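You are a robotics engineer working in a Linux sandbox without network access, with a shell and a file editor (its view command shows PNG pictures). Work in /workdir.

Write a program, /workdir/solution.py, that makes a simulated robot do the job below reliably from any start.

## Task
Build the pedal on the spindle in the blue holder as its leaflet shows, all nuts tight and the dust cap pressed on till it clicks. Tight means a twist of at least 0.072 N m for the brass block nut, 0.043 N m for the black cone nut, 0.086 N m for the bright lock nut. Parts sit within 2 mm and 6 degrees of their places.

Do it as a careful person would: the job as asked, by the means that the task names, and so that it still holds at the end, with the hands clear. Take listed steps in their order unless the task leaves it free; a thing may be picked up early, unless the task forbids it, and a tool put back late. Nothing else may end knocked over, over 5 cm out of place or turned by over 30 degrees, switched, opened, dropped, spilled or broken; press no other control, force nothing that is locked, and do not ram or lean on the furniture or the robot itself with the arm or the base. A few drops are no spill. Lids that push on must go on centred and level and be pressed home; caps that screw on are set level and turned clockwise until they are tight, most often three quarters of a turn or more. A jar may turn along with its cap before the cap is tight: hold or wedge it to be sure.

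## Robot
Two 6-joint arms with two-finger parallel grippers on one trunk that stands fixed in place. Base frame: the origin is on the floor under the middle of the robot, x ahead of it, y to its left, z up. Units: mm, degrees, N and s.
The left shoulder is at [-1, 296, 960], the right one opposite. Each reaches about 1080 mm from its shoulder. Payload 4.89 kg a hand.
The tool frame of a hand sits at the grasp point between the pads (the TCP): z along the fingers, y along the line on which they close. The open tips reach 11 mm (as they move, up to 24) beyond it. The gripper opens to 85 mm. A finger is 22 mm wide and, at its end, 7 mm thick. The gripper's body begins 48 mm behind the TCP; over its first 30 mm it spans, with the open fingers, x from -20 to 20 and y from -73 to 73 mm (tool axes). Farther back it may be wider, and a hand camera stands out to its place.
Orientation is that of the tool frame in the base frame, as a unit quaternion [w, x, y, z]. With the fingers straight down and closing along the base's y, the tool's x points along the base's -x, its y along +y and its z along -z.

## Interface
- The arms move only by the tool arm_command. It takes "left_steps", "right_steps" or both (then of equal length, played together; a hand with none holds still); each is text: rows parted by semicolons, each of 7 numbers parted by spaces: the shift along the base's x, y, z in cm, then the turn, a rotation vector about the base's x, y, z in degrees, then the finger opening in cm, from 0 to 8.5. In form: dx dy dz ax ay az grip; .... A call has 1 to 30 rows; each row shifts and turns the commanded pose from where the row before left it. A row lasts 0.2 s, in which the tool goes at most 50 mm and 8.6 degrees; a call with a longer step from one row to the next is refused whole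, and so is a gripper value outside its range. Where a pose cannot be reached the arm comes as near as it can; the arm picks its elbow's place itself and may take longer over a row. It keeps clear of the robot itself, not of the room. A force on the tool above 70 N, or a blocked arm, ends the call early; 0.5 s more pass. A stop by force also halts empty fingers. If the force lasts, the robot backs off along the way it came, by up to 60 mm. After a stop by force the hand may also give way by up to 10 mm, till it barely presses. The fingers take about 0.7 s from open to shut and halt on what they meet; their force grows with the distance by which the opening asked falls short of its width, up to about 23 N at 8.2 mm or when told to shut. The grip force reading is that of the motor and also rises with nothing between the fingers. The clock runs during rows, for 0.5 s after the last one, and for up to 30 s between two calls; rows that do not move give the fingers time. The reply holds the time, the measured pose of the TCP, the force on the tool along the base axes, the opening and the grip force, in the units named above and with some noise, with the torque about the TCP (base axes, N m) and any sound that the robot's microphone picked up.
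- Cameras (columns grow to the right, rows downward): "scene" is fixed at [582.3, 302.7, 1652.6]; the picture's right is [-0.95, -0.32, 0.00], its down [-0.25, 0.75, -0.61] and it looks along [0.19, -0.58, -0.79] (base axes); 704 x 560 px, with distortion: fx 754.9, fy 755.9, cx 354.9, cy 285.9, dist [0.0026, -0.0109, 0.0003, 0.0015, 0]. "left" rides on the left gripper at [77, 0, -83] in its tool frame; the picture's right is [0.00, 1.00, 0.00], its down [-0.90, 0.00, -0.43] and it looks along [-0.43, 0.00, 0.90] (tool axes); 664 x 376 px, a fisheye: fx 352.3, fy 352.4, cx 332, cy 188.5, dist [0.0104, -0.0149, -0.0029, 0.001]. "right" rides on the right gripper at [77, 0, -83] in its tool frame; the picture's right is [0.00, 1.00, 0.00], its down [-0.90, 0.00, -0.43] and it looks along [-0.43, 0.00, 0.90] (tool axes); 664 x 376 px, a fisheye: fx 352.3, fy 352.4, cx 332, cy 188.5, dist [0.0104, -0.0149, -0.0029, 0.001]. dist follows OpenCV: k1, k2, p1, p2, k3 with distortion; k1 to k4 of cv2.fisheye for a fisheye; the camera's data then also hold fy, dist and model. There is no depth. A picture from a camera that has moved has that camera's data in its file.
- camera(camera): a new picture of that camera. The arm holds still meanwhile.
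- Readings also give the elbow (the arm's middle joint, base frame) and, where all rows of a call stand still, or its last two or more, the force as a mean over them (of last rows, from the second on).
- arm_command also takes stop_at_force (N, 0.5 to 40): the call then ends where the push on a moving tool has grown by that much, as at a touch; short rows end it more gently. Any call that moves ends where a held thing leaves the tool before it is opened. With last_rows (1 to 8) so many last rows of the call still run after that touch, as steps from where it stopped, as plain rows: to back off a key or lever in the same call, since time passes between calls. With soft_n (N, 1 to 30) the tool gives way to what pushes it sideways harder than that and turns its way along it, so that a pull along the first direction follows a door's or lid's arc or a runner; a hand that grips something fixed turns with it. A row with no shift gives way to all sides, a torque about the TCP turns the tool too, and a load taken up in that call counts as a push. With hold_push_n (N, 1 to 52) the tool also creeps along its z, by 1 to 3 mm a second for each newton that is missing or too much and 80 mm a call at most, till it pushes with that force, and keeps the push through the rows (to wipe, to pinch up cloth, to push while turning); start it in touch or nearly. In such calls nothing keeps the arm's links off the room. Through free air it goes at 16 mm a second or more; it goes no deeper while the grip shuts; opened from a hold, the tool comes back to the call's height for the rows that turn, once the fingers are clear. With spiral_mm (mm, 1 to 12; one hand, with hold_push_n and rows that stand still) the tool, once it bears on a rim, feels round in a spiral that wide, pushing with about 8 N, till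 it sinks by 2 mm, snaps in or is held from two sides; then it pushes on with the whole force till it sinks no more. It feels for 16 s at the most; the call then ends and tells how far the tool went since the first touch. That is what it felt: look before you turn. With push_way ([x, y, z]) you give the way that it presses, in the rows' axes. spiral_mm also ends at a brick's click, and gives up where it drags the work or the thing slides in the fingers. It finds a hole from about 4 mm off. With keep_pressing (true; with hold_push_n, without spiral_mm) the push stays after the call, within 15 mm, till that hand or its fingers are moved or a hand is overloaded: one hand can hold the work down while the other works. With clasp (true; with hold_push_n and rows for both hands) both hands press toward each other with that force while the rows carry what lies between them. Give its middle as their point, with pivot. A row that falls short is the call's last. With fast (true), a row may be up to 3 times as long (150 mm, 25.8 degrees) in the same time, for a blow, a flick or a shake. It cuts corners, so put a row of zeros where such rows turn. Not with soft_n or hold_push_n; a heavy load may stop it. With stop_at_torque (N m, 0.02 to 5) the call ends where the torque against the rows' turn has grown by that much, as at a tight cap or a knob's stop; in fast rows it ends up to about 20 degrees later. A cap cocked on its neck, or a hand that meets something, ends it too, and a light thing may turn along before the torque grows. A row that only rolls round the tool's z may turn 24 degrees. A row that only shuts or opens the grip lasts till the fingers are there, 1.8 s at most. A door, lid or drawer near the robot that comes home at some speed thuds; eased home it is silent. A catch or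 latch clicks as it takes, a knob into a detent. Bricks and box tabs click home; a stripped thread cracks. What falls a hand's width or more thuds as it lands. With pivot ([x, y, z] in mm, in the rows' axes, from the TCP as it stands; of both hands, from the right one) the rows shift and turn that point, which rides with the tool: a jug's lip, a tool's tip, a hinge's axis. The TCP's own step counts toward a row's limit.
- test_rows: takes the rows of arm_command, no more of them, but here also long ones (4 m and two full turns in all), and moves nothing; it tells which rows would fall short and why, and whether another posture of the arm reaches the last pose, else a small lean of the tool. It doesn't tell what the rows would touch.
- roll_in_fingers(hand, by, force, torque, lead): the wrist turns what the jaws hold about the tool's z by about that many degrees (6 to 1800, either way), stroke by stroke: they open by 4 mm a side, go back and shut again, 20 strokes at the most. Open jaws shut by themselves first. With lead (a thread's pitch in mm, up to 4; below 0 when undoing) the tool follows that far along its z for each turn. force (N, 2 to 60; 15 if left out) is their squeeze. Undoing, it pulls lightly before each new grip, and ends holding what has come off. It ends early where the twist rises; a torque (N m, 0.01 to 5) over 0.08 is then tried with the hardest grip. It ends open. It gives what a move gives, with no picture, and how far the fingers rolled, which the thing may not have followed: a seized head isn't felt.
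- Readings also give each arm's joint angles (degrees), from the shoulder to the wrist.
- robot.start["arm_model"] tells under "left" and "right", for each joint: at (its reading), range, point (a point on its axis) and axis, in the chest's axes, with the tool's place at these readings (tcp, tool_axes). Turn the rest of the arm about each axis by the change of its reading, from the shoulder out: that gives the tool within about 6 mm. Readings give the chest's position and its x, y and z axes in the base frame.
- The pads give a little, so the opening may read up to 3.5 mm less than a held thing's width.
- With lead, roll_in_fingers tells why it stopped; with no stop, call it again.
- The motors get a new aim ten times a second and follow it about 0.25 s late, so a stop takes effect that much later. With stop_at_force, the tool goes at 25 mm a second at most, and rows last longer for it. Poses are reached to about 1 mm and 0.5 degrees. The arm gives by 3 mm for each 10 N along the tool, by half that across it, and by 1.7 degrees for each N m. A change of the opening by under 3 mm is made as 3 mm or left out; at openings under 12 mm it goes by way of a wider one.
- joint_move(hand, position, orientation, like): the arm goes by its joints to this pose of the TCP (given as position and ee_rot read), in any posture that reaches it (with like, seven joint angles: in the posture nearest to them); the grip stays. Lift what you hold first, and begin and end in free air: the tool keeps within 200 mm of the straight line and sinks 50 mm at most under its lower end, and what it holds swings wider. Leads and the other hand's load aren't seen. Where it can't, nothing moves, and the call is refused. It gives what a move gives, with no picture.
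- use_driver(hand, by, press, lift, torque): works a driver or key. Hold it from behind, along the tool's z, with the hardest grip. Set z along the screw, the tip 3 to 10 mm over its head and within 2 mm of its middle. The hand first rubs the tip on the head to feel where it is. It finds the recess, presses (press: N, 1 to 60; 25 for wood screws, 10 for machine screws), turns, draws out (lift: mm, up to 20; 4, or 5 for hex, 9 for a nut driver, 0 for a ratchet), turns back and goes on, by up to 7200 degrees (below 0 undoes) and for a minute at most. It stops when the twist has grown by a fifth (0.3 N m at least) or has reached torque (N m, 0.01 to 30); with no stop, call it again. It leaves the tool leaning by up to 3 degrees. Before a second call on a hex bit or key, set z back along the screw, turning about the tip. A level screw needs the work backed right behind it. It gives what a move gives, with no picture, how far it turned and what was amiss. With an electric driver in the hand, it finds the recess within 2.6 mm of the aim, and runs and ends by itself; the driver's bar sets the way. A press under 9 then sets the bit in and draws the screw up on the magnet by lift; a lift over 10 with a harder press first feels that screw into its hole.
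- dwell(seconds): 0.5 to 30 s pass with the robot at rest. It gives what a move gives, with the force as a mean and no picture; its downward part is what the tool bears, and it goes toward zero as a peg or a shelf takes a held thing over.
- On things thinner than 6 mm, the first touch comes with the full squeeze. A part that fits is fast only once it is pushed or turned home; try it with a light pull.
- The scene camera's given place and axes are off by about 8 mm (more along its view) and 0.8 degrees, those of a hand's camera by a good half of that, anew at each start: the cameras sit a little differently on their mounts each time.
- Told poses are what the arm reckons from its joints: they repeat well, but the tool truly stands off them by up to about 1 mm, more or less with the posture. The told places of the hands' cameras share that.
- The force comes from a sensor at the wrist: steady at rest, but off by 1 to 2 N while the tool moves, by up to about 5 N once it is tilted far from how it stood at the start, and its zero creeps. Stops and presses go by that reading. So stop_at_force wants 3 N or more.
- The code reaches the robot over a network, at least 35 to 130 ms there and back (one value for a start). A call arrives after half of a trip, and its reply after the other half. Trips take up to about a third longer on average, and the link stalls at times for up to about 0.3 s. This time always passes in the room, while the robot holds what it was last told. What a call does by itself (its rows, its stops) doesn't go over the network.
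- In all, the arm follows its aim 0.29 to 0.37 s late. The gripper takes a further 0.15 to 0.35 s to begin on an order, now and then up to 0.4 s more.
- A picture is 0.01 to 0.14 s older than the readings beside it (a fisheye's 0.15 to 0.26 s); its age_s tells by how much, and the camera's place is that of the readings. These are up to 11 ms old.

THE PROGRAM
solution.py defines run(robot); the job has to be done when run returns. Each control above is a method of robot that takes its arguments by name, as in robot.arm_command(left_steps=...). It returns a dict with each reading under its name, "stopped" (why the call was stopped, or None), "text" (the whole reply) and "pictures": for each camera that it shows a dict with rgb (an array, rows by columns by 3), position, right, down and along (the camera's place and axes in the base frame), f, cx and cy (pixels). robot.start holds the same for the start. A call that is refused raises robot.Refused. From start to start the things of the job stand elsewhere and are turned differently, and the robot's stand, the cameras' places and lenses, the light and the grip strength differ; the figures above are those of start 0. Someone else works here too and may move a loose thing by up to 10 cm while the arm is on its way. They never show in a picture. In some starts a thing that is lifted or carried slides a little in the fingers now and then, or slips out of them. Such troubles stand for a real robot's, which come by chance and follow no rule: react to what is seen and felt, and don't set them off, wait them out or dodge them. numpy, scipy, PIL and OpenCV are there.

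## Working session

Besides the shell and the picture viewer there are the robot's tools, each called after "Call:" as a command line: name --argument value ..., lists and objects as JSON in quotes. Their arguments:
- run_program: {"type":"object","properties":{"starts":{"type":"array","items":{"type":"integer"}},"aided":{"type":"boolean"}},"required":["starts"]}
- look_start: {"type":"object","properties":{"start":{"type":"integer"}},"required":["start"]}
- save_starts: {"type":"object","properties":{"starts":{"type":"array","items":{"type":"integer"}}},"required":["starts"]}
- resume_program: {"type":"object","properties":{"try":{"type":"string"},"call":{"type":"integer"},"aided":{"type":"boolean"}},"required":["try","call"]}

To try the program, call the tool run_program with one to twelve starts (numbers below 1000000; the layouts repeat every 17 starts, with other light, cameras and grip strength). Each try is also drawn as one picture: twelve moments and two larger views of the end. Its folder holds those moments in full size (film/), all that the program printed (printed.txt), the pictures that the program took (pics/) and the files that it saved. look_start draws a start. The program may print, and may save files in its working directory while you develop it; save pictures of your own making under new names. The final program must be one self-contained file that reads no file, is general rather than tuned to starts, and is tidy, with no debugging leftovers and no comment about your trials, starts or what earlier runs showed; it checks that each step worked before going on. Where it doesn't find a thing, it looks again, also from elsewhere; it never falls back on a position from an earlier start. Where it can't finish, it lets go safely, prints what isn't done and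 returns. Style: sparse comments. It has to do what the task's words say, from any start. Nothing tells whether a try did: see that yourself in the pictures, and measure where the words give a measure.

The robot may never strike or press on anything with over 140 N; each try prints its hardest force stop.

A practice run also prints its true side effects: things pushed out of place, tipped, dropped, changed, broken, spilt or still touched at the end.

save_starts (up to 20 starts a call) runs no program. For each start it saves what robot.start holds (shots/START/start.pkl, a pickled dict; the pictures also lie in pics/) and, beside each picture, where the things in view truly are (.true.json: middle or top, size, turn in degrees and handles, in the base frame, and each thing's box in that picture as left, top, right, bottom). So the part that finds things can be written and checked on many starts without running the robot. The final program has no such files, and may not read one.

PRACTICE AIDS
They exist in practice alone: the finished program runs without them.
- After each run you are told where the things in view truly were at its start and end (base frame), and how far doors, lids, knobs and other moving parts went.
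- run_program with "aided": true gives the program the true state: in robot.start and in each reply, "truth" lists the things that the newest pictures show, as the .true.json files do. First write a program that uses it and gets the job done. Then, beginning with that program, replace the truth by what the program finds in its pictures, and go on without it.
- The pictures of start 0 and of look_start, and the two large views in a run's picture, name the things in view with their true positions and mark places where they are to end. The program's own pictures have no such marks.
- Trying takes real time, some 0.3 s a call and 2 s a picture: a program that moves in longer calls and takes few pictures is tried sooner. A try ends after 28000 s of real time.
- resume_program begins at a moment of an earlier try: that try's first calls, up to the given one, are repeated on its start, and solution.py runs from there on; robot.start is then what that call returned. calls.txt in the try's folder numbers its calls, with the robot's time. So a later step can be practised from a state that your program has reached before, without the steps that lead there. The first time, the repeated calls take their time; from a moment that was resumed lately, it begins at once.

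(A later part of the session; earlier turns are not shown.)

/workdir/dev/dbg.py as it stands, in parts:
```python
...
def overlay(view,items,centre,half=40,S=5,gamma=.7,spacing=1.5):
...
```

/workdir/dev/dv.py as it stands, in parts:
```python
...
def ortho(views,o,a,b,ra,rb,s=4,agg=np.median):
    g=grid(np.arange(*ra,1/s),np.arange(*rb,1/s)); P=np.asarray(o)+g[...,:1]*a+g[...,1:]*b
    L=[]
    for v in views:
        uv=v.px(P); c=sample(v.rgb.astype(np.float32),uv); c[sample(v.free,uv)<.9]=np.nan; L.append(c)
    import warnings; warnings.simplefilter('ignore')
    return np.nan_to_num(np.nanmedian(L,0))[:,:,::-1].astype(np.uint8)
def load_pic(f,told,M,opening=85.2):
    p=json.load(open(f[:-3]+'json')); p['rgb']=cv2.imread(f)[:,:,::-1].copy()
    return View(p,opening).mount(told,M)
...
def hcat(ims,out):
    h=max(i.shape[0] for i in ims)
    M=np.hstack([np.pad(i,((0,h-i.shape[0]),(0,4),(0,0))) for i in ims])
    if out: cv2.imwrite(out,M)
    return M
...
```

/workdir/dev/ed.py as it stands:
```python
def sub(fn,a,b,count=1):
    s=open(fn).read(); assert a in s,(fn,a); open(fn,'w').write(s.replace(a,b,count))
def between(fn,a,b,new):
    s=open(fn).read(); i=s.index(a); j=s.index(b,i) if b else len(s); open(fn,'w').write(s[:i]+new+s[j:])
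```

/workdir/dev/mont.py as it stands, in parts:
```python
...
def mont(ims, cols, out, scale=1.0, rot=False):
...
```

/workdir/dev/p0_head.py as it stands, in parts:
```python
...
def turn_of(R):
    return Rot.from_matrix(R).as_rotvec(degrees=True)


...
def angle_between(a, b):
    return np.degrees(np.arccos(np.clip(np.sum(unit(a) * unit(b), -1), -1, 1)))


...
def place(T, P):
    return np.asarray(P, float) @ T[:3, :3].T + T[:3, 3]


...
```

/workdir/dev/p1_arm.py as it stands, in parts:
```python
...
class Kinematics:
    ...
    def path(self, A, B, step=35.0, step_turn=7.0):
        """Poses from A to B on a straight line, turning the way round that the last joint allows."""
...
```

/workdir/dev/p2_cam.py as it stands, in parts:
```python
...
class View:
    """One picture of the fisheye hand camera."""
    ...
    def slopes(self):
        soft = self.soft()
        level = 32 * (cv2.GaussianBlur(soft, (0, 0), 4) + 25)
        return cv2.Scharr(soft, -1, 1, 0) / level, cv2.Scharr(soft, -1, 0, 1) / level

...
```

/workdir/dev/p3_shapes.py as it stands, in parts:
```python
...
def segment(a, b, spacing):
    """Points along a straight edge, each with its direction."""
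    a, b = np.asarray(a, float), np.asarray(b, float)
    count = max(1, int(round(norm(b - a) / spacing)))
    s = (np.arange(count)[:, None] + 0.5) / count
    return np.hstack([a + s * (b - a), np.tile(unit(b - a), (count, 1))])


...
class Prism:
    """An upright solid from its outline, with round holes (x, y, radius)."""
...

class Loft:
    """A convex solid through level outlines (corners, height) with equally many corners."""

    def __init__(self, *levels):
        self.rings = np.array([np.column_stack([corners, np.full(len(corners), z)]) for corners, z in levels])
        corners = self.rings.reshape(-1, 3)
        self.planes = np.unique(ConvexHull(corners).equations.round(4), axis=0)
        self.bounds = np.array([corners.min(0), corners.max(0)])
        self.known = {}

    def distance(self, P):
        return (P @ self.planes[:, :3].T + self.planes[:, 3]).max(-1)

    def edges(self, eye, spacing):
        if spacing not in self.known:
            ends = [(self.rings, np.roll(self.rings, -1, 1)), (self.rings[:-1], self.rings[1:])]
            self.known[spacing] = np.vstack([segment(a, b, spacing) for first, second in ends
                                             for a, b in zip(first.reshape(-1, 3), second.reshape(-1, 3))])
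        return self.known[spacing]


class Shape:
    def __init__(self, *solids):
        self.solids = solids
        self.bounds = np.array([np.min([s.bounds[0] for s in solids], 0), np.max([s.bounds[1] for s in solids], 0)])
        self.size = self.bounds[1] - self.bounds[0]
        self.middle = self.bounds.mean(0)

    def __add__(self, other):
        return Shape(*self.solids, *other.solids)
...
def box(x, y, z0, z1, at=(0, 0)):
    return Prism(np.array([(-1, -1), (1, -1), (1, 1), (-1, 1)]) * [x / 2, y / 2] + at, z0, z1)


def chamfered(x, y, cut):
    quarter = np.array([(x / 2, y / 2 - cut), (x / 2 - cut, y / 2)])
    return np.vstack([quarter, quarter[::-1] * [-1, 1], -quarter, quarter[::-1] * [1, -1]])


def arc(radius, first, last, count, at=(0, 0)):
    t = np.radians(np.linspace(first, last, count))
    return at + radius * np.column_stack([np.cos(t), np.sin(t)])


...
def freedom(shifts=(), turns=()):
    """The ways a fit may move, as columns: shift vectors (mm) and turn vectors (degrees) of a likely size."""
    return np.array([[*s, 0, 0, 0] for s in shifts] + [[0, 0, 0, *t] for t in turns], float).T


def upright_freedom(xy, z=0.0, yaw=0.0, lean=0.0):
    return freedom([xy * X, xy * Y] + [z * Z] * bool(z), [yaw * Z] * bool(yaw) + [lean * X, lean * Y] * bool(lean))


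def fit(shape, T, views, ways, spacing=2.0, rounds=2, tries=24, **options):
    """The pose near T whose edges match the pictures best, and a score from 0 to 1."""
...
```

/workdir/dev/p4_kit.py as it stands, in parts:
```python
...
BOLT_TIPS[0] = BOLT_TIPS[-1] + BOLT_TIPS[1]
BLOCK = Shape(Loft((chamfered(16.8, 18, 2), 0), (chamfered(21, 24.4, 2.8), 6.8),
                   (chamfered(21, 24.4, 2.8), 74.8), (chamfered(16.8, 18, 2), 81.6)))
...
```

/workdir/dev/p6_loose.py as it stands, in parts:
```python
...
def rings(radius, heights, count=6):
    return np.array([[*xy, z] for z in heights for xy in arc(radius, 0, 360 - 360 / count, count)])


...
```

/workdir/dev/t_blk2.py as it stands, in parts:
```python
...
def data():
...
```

View /tmp/a.png

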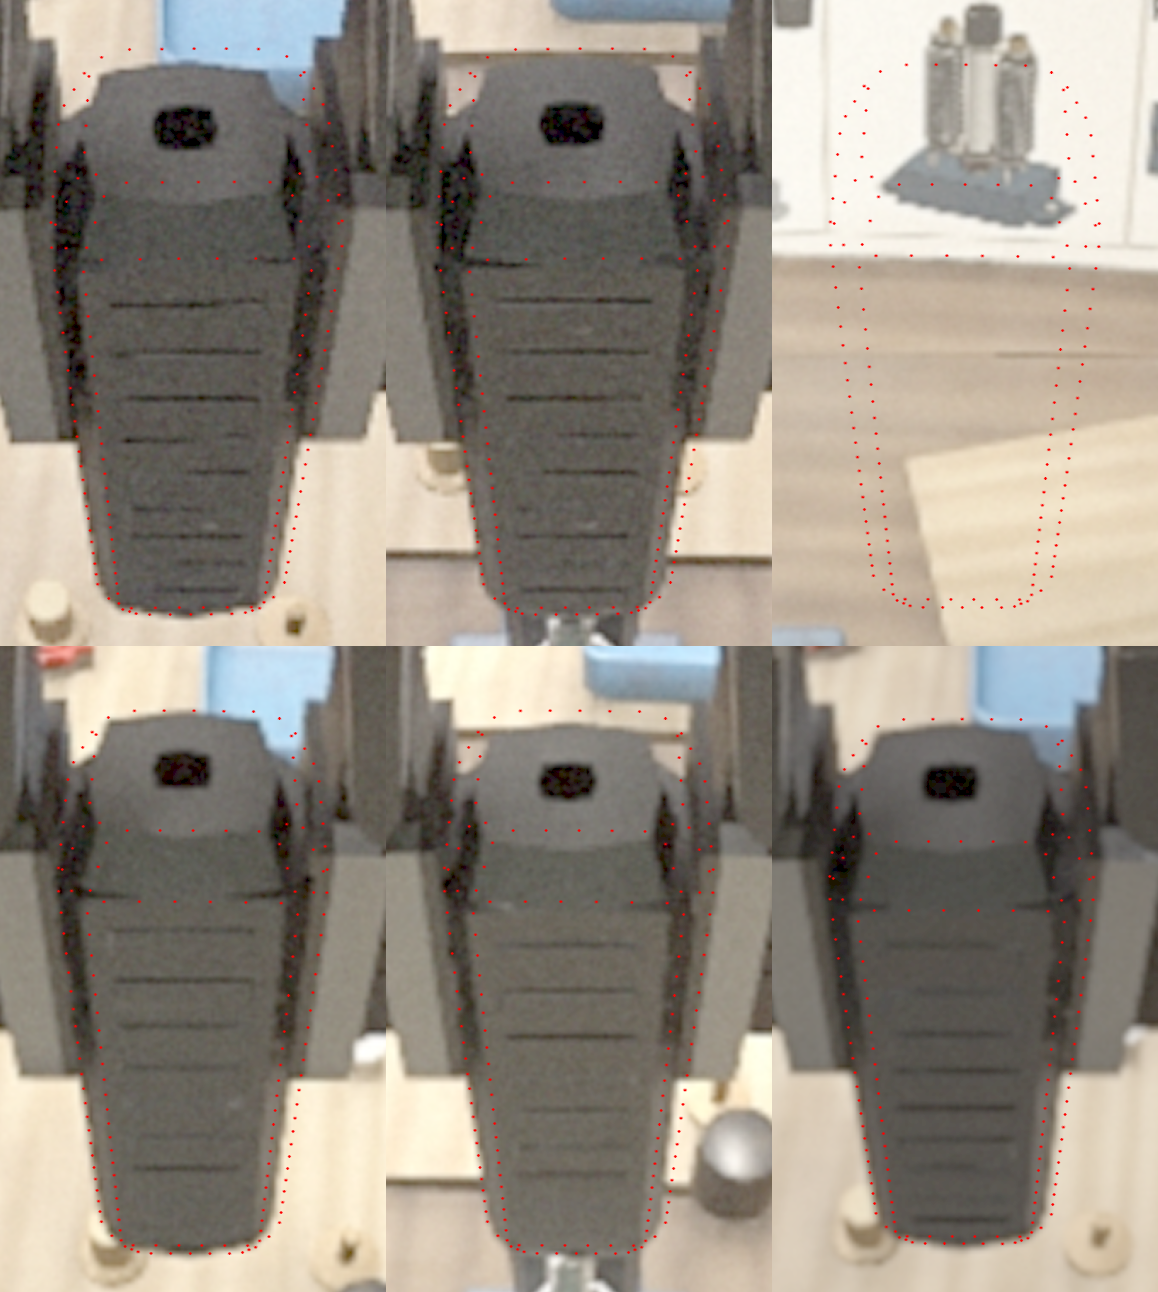

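```bash
cd /workdir/dev; cat > t_blk3.py <<'E'
from t_blk2 import *
D=data()
for a,b in ((4.6,4.6),(5,5),(5.4,5.4),(5,5.6),(5.6,5),(5.8,5.8)):
    print(a,b,np.mean([fit(Shape(box(a,b,81.5,81.6)),P,[v],upright_freedom(1),.5)[1] for _,_,v,P in D]).round(3))
BORE=Shape(box(5.2,5.2,81.5,81.6)); ims=[]; o=[]
for run,f,v,P in D:
    side=v.tool[:3,1]; ahead=np.cross(side,Z); A=np.array([ahead,side]).T
    Q,s=fit(BORE,P,[v],upright_freedom(1),.5)
    o.append([*(place(Q,[0,0,81.6])-place(P,[0,0,81.6]))@A,s])
    if s>.45: ims.append([ortho([v],place(Q,[0,0,81.6]),-ahead,side,(-16,20),(-16,16),12),ortho([v],place(Q,[0,0,0])-10.5*ahead,-Z,side,(-30,6),(-16,16),12),ortho([v],place(Q,[0,0,0])-10.5*ahead,-Z,side,(-90,-54),(-16,16),12)])
print(np.array(o).T)
m=np.median(ims,0).astype(np.uint8)
hcat([lab(m[0],(-16,20),(-16,16),12,4,.45),lab(m[1],(-30,6),(-16,16),12,4,.45),lab(m[2],(-90,-54),(-16,16),12,4,.45)],'/tmp/a.png')
E
python t_blk3.py
```

```text
4.6 4.6 0.707
5 5 0.787
5.4 5.4 0.64
5 5.6 0.592
5.6 5 0.681
5.8 5.8 0.423
[[-0.76  0.43 -0.11  0.95  0.2  -0.04  1.58  1.51  1.52  0.77 -1.13 -1.18 -2.21  0.72 -0.53 -0.35  0.27 -0.29 -0.3   3.86 -0.21 -0.29  2.11  3.24 -0.16 -0.18 -0.33
  -2.   -1.53 -0.3  -1.93 -0.76  0.35  0.37]
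 [ 0.71  0.38  0.5   0.98  0.73  1.1   0.53  0.91  0.9   1.16  0.84  0.84  0.89  0.85  0.81  0.69  0.85  1.06  0.84  0.82  1.1   0.54  1.04  1.    0.74  0.77  0.79
   0.96  0.84  0.97  1.07  1.01  0.39  0.43]
 [ 0.71  0.77  0.77  0.78  0.8   0.78  0.8   0.73  0.7   0.7   0.76  0.77  0.74  0.81  0.23  0.79  0.75  0.76  0.81  0.39  0.8   0.8   0.83  0.83  0.66  0.7   0.68
   0.71  0.74  0.77  0.72  0.74  0.73  0.74]]
```

View /tmp/a.png

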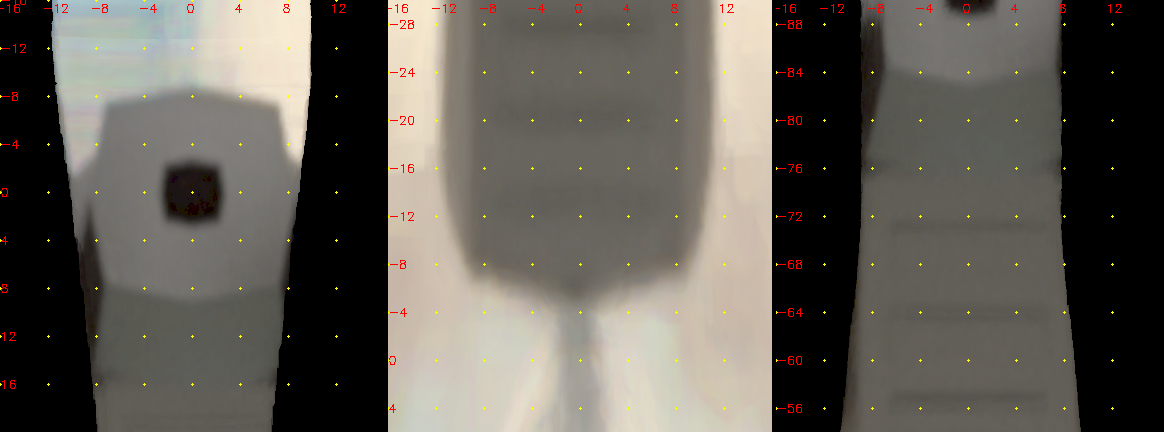

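```bash
cd /workdir/dev; cat > /tmp/e.py <<'E'
import sys; sys.path.insert(0,'/workdir/dev')
from ed import *
between('p3_shapes.py','class Loft:','class Shape:','''class Loft:
    """A convex solid through level outlines (corners, height) with equally many corners, and with marks (outline, height)."""

    def __init__(self, levels, marks):
        self.rings, self.marks = (np.array([np.column_stack([corners, np.full(len(corners), z)]) for corners, z in outlines])
                                  for outlines in (levels, marks))
        corners = self.rings.reshape(-1, 3)
        self.planes = np.unique(ConvexHull(corners).equations.round(4), axis=0)
        self.bounds = np.array([corners.min(0), corners.max(0)])
        self.known = {}

    def distance(self, P):
        return (P @ self.planes[:, :3].T + self.planes[:, 3]).max(-1)

    def edges(self, eye, spacing):
        if spacing not in self.known:
            after, before = np.roll(self.rings, -1, 1), np.roll(self.rings, 1, 1)
            ridges = self.rings[:, angle_between(after - self.rings, self.rings - before).min(0) > 22]
            ends = [(self.rings, after, spacing), (ridges[:-1], ridges[1:], spacing), (self.marks, np.roll(self.marks, -1, 1), spacing / 4)]
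            self.known[spacing] = np.vstack([segment(a, b, step) for first, second, step in ends
                                             for a, b in zip(first.reshape(-1, 3), second.reshape(-1, 3))])
        return self.known[spacing]


''')
between('p3_shapes.py','def chamfered','def arc','''def mirrored(*quarter):
    """A closed outline from its quarter between the x and the y axis."""
    half = np.vstack([quarter[:-1], np.array(quarter[:0:-1]) * [-1, 1]])
    return np.vstack([half, -half])


''')
between('p4_kit.py','BLOCK = Shape','\nROUND','''BLOCK_END = mirrored((8.8, 0), (7.8, 7.1), (7.5, 7.4), (0, 8.6))
BLOCK_WAIST = mirrored((10.9, 0), (9.9, 9.3), (7.7, 11.6), (0, 12.3))
BLOCK = Shape(Loft([(BLOCK_END, 0), (BLOCK_WAIST, 6.8), (BLOCK_WAIST, 74.8), (BLOCK_END, 81.6)],
                   [(arc(3.5, 45, 315, 4), z) for z in (0, 81.6)]))
''')
E
python /tmp/e.py; cat > t_blk4.py <<'E'
from t_blk2 import *
View.slopes=functools.cache(View.slopes.__wrapped__)
def mk(p):
    e=mirrored((p[0],0),(p[1],p[2]-.3),(p[1]-.3,p[2]),(0,p[3])); m=mirrored((p[4],0),(p[5],p[6]),(p[7],p[8]),(0,p[9]))
    return Shape(Loft([(e,0),(m,p[10]),(m,81.6-p[10]),(e,81.6)],[(arc(p[11],45,315,4),z) for z in (0,81.6)]))
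p=np.array([8.8,7.8,7.4,8.6,10.9,9.9,9.3,7.7,11.6,12.3,6.8,3.5]); B=mk(p); items=[]
for run,f,v,P in data()[::3]:
    side=v.tool[:3,1]; ahead=np.cross(side,Z); ways=freedom([.8*side,1.2*ahead],[.6*side])
    T,s=fit(B,P,[v],ways,2.2)
    if s>.4: items.append(('hand',[v],T,ways/3,()))
for run,ns in (('049_start55',[(284,280),(317,320)]),('049_start63',[(266,269),(305,308)]),('049_start59',[(409,412),(452,455)])):
    w=ck(run,'barrel')
    for part,n in zip([q for q in w.world.parts if q.shape is BLOCK],ns):
        V=[load_pic(f'/workdir/runs/{run}/pics/{k}_right.png',told,w.mount,60) for k in n]
        T,s=fit(B,part.T,V,upright_freedom(1.5,1,3),2.2); print(run,n,round(s,2),(T-part.T)[:3,3])
        if s>.4: items.append(('loose',V,T,upright_freedom(.5,.5,1),()))
def score(p,show=False):
    B=mk(p); s=np.array([fit(B,T,V,ways,2.2,rounds=0)[1] for _,V,T,ways,_ in items]); k=np.array([i[0]=='hand' for i in items])
    if show: print(s[k],s[~k])
    return (s[k].mean()+s[~k].mean())/2
best=score(p,True); t0=time.time()
for step in (.6,.4,.25,.15):
    for i in range(len(p)):
        for sg in (1,-1):
            for _ in range(4):
                q=p.copy(); q[i]+=sg*step
                if q[5]>q[4] or q[8]>q[9] or q[7]>q[5]-.3 or q[6]>q[8]-.3: break
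                s=score(q)
                if s<=best: break
                p,best=q,s
    print(step,round(best,3),p,round(time.time()-t0),flush=True)
score(p,True); B=mk(p); ims=[]
for _,V,T,ways,_ in items[:2]+items[-6:]:
    T=fit(B,T,V,ways,2.2,rounds=0)[0]; ims.append(overlay(V[0],[(B,T)],place(T,B.middle+8*Z),90,3,.45,4)[:,120:-120])
mont(ims,4,'/tmp/a.png')
E
timeout 550 python t_blk4.py
```

```text
049_start55 (284, 280) 0.46 [ 0.22 -0.23 -0.07]
049_start55 (317, 320) 0.48 [-0.19 -0.13 -0.27]
049_start63 (266, 269) 0.44 [-0.29 -0.33  0.99]
049_start63 (305, 308) 0.44 [-0.32  0.21  0.49]
049_start59 (409, 412) 0.0 [0. 0. 0.]
049_start59 (452, 455) 0.44 [-0.32  0.34 -0.27]
[0.66 0.68 0.66 0.53 0.68 0.63 0.69 0.59 0.58 0.59 0.46 0.6 ] [0.46 0.48 0.44 0.44 0.45]
0.6 0.562 [ 8.8  7.8  7.4  8.6 10.9 10.5  9.3  8.3 11.6 13.5  6.2  3.5] 3
0.4 0.565 [ 8.8  7.4  7.4  8.6 10.9 10.1  9.3  8.3 11.6 13.5  6.2  3.5] 5
0.25 0.582 [ 8.8   7.65  7.4   8.6  10.9  10.35  9.05  8.05 11.85 12.5   6.2   3.5 ] 9
0.15 0.586 [ 8.8   7.5   7.4   8.75 11.05 10.35  9.05  8.05 11.85 11.9   6.2   3.5 ] 12
[0.69 0.69 0.66 0.56 0.71 0.67 0.71 0.66 0.56 0.61 0.49 0.63] [0.55 0.54 0.55 0.53 0.51]
```

View /tmp/a.png

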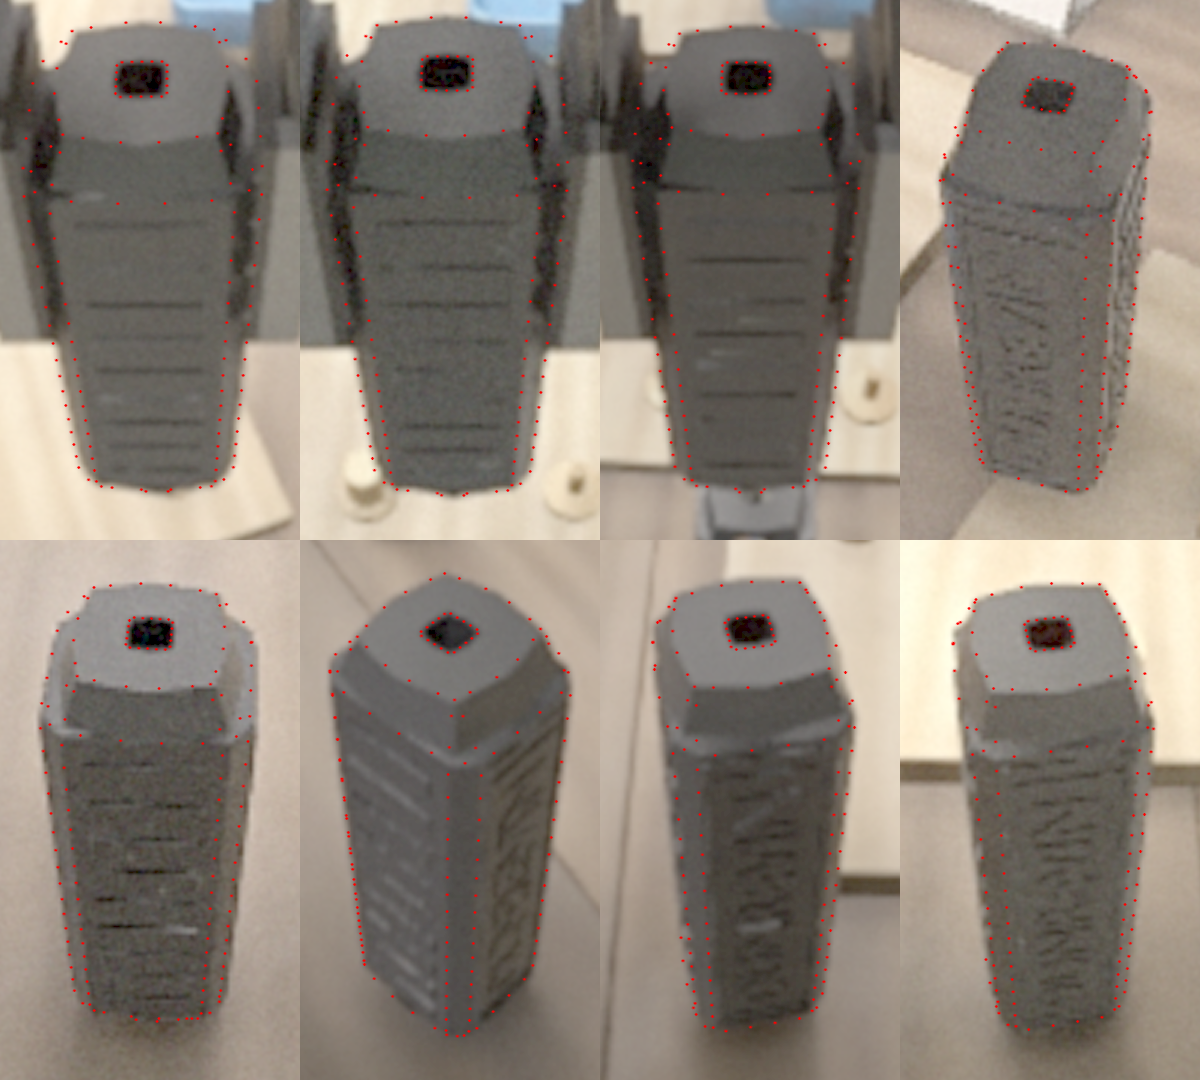

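```bash
cd /workdir/dev; cat > /tmp/e.py <<'E'
import sys; sys.path.insert(0,'/workdir/dev')
from ed import *
between('p3_shapes.py','class Loft:','class Shape:','''class Frustum:
    """A convex solid from an outline at one height to its widened copy at another, with a mark drawn on the first."""

    def __init__(self, outline, z0, widened, z1, mark):
        self.end, self.base, self.mark = (np.column_stack([corners, np.full(len(corners), z)])
                                          for corners, z in ((outline, z0), (widened * outline, z1), (mark, z0)))
        corners = np.vstack([self.end, self.base])
        self.planes = np.unique(ConvexHull(corners).equations.round(4), axis=0)
        self.bounds = np.array([corners.min(0), corners.max(0)])
        self.known = {}

    def distance(self, P):
        return (P @ self.planes[:, :3].T + self.planes[:, 3]).max(-1)

    def edges(self, eye, spacing):
        if spacing not in self.known:
            ends = [(self.end, np.roll(self.end, 1, 0), spacing), (self.end[1::2], self.base[1::2], spacing),
                    (self.mark, np.roll(self.mark, 1, 0), spacing / 4)]
            self.known[spacing] = np.vstack([segment(a, b, step) for first, second, step in ends for a, b in zip(first, second)])
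        return self.known[spacing]


''')
between('p3_shapes.py','def mirrored','def arc','''def chamfered(x, y, cut):
    quarter = np.array([(x / 2, y / 2 - cut), (x / 2 - cut, y / 2)])
    return np.vstack([quarter, quarter[::-1] * [-1, 1], -quarter, quarter[::-1] * [1, -1]])


''')
between('p4_kit.py','BLOCK_END =','\nROUND','''BLOCK_END = arc(np.tile([[8.8], [10.5]], (4, 1)), 0, 315, 8)
BLOCK = Shape(Prism(chamfered(21, 24, 2.7), 6.2, 75.4),
              *[Frustum(BLOCK_END, end, 1.2, base, arc(3.5, 45, 315, 4)) for end, base in ((0, 6.2), (81.6, 75.4))])
''')
between('t_blk4.py','def mk(p)','; B=mk(p); items','''def mk(p):
    E=arc(np.tile([[p[0]], [p[1]]], (4, 1)), 0, 315, 8)
    return Shape(Prism(chamfered(2*p[2], 2*p[3], p[4]), p[5], 81.6-p[5]),*[Frustum(E, end, p[6]/10, base, arc(p[7], 45, 315, 4)) for end, base in ((0, p[5]), (81.6, 81.6-p[5]))])
p=np.array([8.8,10.5,10.5,12,2.7,6.2,12,3.5])''')
sub('t_blk4.py',"                if q[5]>q[4] or q[8]>q[9] or q[7]>q[5]-.3 or q[6]>q[8]-.3: break\n","")
sub('t_blk4.py',"data()[::3]","data()[::2]")
sub('t_blk4.py',"(.6,.4,.25,.15)","(.6,.4,.25,.15,.3,.1)")
E
python /tmp/e.py; timeout 550 python t_blk4.py
```

```text
049_start55 (284, 280) 0.58 [ 0.29 -0.01 -0.07]
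049_start55 (317, 320) 0.61 [-0.   -0.02 -0.4 ]
049_start63 (266, 269) 0.56 [0.09 0.06 0.5 ]
049_start63 (305, 308) 0.55 [-0.37 -0.32  0.97]
049_start59 (409, 412) 0.0 [0. 0. 0.]
049_start59 (452, 455) 0.58 [-0.51 -0.32  0.24]
[0.61 0.55 0.71 0.71 0.61 0.67 0.64 0.59 0.68 0.59 0.5  0.55 0.56 0.62 0.51 0.56] [0.59 0.61 0.56 0.55 0.58]
0.6 0.591 [ 8.8 10.5 10.5 12.   2.7  6.2 12.   3.5] 2
0.4 0.591 [ 8.8 10.5 10.5 12.   2.7  6.2 12.   3.5] 4
0.25 0.591 [ 8.8  10.5  10.5  12.    2.7   6.2  12.25  3.5 ] 7
0.15 0.592 [ 8.8  10.5  10.5  12.    2.7   6.35 12.25  3.5 ] 9
0.3 0.592 [ 8.8  10.5  10.5  12.    2.7   6.35 12.25  3.5 ] 11
0.1 0.593 [ 8.8  10.5  10.5  12.    2.8   6.35 12.15  3.5 ] 14
[0.64 0.58 0.74 0.71 0.63 0.69 0.68 0.61 0.7  0.59 0.5  0.56 0.56 0.63 0.5  0.57] [0.58 0.59 0.55 0.55 0.57]
```

View /tmp/a.png

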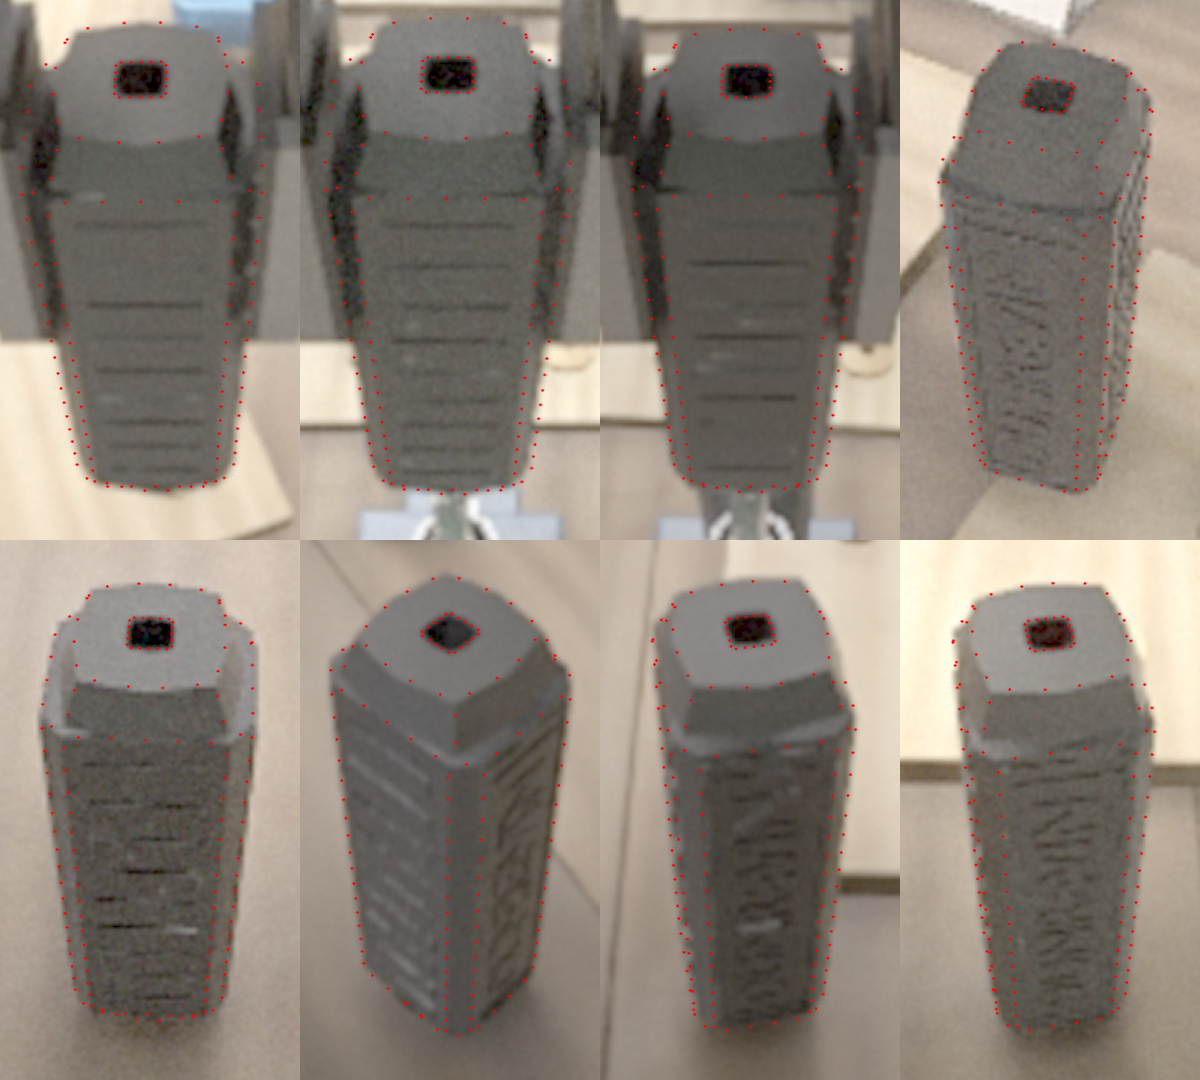

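```bash
cd /workdir/dev; cat > t_blk5.py <<'E'
from t_blk2 import *
o=[]
for run,f,v,P in data():
    side=v.tool[:3,1]; ahead=np.cross(side,Z); A=np.array([ahead,side,Z]).T; r=[]
    for ways,kw in ((freedom([.6*side,1.2*ahead]),{}),(freedom([.6*side,1.2*ahead],[1.2*side]),{}),(freedom([.6*side,1.2*ahead,.8*Z],[1.2*side]),{}),(freedom([.6*side,3*ahead,3*Z],[5*side]),dict(rounds=3,tries=60))):
        Q,s=fit(BLOCK,P,[v],ways,2.2,**kw); d=(Q-P)[:3,3]@A; r+=[d[0],d[2],turn_of(Q[:3,:3]@P[:3,:3].T)@side,s]
    r=np.array(r); o.append(r); print(run[2:3],run[-2:],os.path.basename(f)[:3],r[[0,3]],r[[4,6,7]],r[8:12],r[12:])
print(np.median(o,0)); print(np.median(abs(o-np.median(o,0)),0)*1.5)
E
python t_blk5.py; cat > t_sv.sh <<'E'
for s in $@; do echo $s $(python t_mem.py 047_start$s $s 2>&1 | grep "missing tread\|Error" | sed 's/\.0,/,/g; s/\.0]/]/g'| cut -c22-230); done
E
```

```text
5 48 352 [-0.76  0.55] [ 0.08 -0.64  0.61] [ 0.98 -2.18  0.3   0.7 ] [ 1.08 -2.49  0.47  0.7 ]
5 48 399 [0.36 0.54] [ 1.09 -0.53  0.57] [ 1.38 -0.73 -0.21  0.6 ] [ 1.4  -0.81 -0.17  0.6 ]
5 49 364 [-0.17  0.51] [ 0.43 -0.46  0.55] [ 0.73 -0.8  -0.1   0.58] [ 0.81 -1.01  0.01  0.58]
5 49 402 [0.92 0.64] [ 1.43 -0.41  0.68] [ 1.74 -0.73 -0.08  0.7 ] [ 1.8  -0.89 -0.    0.7 ]
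5 50 352 [0.05 0.71] [ 0.11 -0.04  0.71] [ 0.19 -0.3   0.18  0.72] [ 0.2  -0.3   0.17  0.73]
5 50 390 [-0.07  0.57] [ 0.34 -0.34  0.6 ] [ 0.52 -0.35 -0.15  0.62] [ 0.54 -0.42 -0.11  0.63]
7 52 323 [1.56 0.71] [ 1.87 -0.25  0.7 ] [ 1.85  0.08 -0.3   0.7 ] [ 1.85  0.09 -0.31  0.7 ]
7 54 288 [1.41 0.62] [1.41 0.   0.62] [ 1.64 -0.55  0.27  0.64] [ 1.71 -0.75  0.37  0.64]
7 54 291 [1.4  0.61] [1.38 0.02 0.61] [ 1.72 -0.88  0.46  0.63] [ 1.82 -1.11  0.59  0.64]
7 54 328 [0.65 0.55] [0.49 0.14 0.56] [ 0.87 -0.86  0.54  0.58] [ 0.93 -0.97  0.59  0.58]
7 56 351 [-1.09  0.58] [-0.25 -0.64  0.66] [ 0.26 -1.68  0.2   0.73] [ 0.29 -1.78  0.24  0.73]
7 56 355 [-1.1   0.59] [-0.27 -0.63  0.67] [ 0.23 -1.39  0.1   0.73] [ 0.25 -1.43  0.11  0.73]
7 56 397 [-2.13  0.49] [-0.85 -0.96  0.64] [-0.25 -1.83 -0.05  0.71] [-0.18 -2.03  0.05  0.71]
7 57 292 [0.61 0.68] [ 0.7  -0.08  0.69] [ 0.93 -0.66  0.22  0.71] [ 0.96 -0.77  0.27  0.71]
7 57 382 [-2.5   0.14] [-1.69  0.47  0.15] [-1.78  0.36  0.33  0.15] [-11.73  -4.31   3.58   0.18]
7 57 455 [-0.35  0.64] [ 0.81 -0.87  0.66] [ 0.81 -1.15 -0.09  0.68] [ 0.82 -1.24 -0.03  0.68]
7 59 348 [0.3  0.56] [ 0.99 -0.53  0.59] [ 1.87 -1.73  0.2   0.66] [ 2.03 -2.08  0.37  0.66]
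7 59 384 [-0.35  0.57] [-0.29 -0.05  0.58] [ 0.16 -0.85  0.32  0.6 ] [ 0.18 -0.92  0.36  0.6 ]
7 59 430 [-0.32  0.65] [ 0.12 -0.34  0.68] [ 0.77 -1.45  0.4   0.73] [ 0.86 -1.67  0.52  0.72]
7 63 281 [-1.53  0.52] [-0.41 -0.86  0.61] [ 0.38 -1.85 -0.03  0.68] [ 0.49 -2.11  0.09  0.69]
7 66 359 [-0.3   0.59] [-0.29 -0.01  0.59] [-0.2  -0.12  0.03  0.59] [-0.25 -0.02 -0.02  0.59]
7 66 395 [-0.3   0.62] [-0.04 -0.22  0.63] [ 0.31 -0.85  0.26  0.67] [ 0.3  -0.85  0.26  0.68]
7 67 323 [1.71 0.44] [1.03 0.6  0.5 ] [ 0.57  1.3  -0.    0.53] [ 0.53  1.4  -0.04  0.53]
7 67 359 [3.01 0.47] [1.74 0.94 0.56] [1.15 1.5  0.2  0.57] [1.12 1.57 0.18 0.57]
7 68 314 [-0.17  0.54] [ 0.02 -0.17  0.54] [ 0.4  -1.03  0.35  0.58] [ 0.5  -1.29  0.48  0.59]
7 68 317 [-0.21  0.55] [ 0.   -0.18  0.56] [ 0.51 -1.24  0.43  0.61] [ 0.56 -1.37  0.49  0.62]
7 68 380 [-0.39  0.55] [-0.09 -0.23  0.55] [ 0.74 -1.84  0.58  0.61] [ 0.75 -1.99  0.7   0.63]
9 55 299 [-0.19  0.41] [-0.2  -1.3   0.53] [ 0.83 -2.37 -0.26  0.66] [ 0.99 -2.76 -0.05  0.67]
9 55 335 [0.28 0.47] [ 0.79 -1.62  0.62] [ 1.01 -1.4  -0.82  0.65] [ 1.03 -1.47 -0.79  0.66]
9 59 427 [-0.34  0.59] [-0.17 -0.15  0.59] [ 0.7  -1.6   0.52  0.66] [ 0.86 -1.92  0.68  0.66]
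9 59 470 [-1.99  0.5 ] [-0.76 -0.87  0.49] [ 0.49 -1.5  -0.57  0.52] [ 0.75 -1.83 -0.49  0.52]
9 63 284 [-0.75  0.6 ] [-0.46 -0.24  0.61] [ 0.12 -1.22  0.26  0.66] [ 0.17 -1.36  0.33  0.66]
9 63 323 [0.25 0.54] [ 0.54 -0.24  0.55] [ 0.64 -0.26 -0.11  0.56] [ 0.64 -0.27 -0.1   0.56]
9 63 326 [0.21 0.62] [0.16 0.05 0.61] [ 0.22 -0.15  0.12  0.62] [ 0.2  -0.1   0.1   0.62]
[-0.18 -0.    0.    0.57  0.11  0.   -0.24  0.61  0.67 -0.87  0.19  0.64  0.75 -1.18  0.17  0.65]
[0.77 0.   0.   0.07 0.63 0.   0.38 0.07 0.53 0.86 0.33 0.08 0.53 0.94 0.31 0.08]
```

Call:
save_starts --starts '[52,54,56,57,59,66,67,68]'

```text
shots/52: start.pkl, pics/000_scene.true.json, pics/000_right.true.json, pics/000_left.true.json
shots/54: start.pkl, pics/000_scene.true.json, pics/000_right.true.json, pics/000_left.true.json
shots/56: start.pkl, pics/000_scene.true.json, pics/000_right.true.json, pics/000_left.true.json
shots/57: start.pkl, pics/000_scene.true.json, pics/000_right.true.json, pics/000_left.true.json
shots/59: start.pkl, pics/000_scene.true.json, pics/000_right.true.json, pics/000_left.true.json
shots/66: start.pkl, pics/000_scene.true.json, pics/000_right.true.json, pics/000_left.true.json
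shots/67: start.pkl, pics/000_scene.true.json, pics/000_right.true.json, pics/000_left.true.json
shots/68: start.pkl, pics/000_scene.true.json, pics/000_right.true.json, pics/000_left.true.json
```

```bash
cd /workdir/dev; (bash t_sv.sh 52 54 55 56 57 59 > /tmp/sa.txt &); bash t_sv.sh 63 64 65 66 67 68 > /tmp/sb.txt; sleep 15; cat /tmp/sa.txt /tmp/sb.txt
```

```text
52 [([728, -363, 754], 0.55), ([835, -396, 781], 0.6), ([725, -379, 770], 0.33), ([724, -337, 781], 0.27), ([858, -397, 766], 0.22)]
54 [([560, -463, 781], 0.59), ([855, -102, 789], 0.57), ([944, -678, 758], 0.16), ([865, -94, 794], 0.31), ([941, -420, 787], 0.23)]
55 [([592, -114, 780], 0.58), ([871, -63, 790], 0.61), ([831, -324, 774], 0.21), ([879, -49, 793], 0.31), ([954, -270, 794], 0.22)]
56 [([844, -254, 780], 0.63), ([600, -245, 750], 0.6), ([866, -266, 764], 0.26), ([588, -239, 772], 0.23), ([621, -246, 777], 0.24)]
57 [([546, -231, 781], 0.6), ([786, -399, 781], 0.61), ([841, -390, 770], 0.22), ([818, -715, 769], 0.16), ([376, -715, 769], 0.17)]
59 [([936, -104, 753], 0.6), ([837, -317, 781], 0.62), ([899, -115, 762], 0.29), ([764, -274, 781], 0.26), ([383, -668, 765], 0.15)]
63 [([564, -411, 779], 0.57), ([619, -288, 779], 0.55), ([552, -292, 770], 0.19), ([934, -458, 783], 0.24), ([949, -57, 757], 0.22)]
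64 [([460, -10, 781], 0.64), ([489, -146, 752], 0.62), ([746, -269, 772], 0.22), ([468, 15, 761], 0.23), ([860, 30, 788], 0.33)]
65 [([772, -337, 780], 0.61), ([358, -218, 751], 0.61), ([753, -377, 776], 0.23), ([379, -218, 758], 0.26), ([904, -73, 789], 0.24)]
66 [([663, -157, 780], 0.57), ([1012, -107, 778], 0.61), ([1008, -107, 772], 0.45), ([871, -202, 778], 0.2), ([1037, -97, 777], 0.25)]
67 [([854, -397, 782], 0.62), ([584, -267, 782], 0.6), ([814, -324, 779], 0.23), ([952, -71, 778], 0.24), ([929, -415, 779], 0.23)]
68 [([992, -8, 780], 0.57), ([989, -119, 760], 0.54), ([1003, -123, 784], 0.23), ([999, -1, 765], 0.19), ([948, -120, 773], 0.2)]
```

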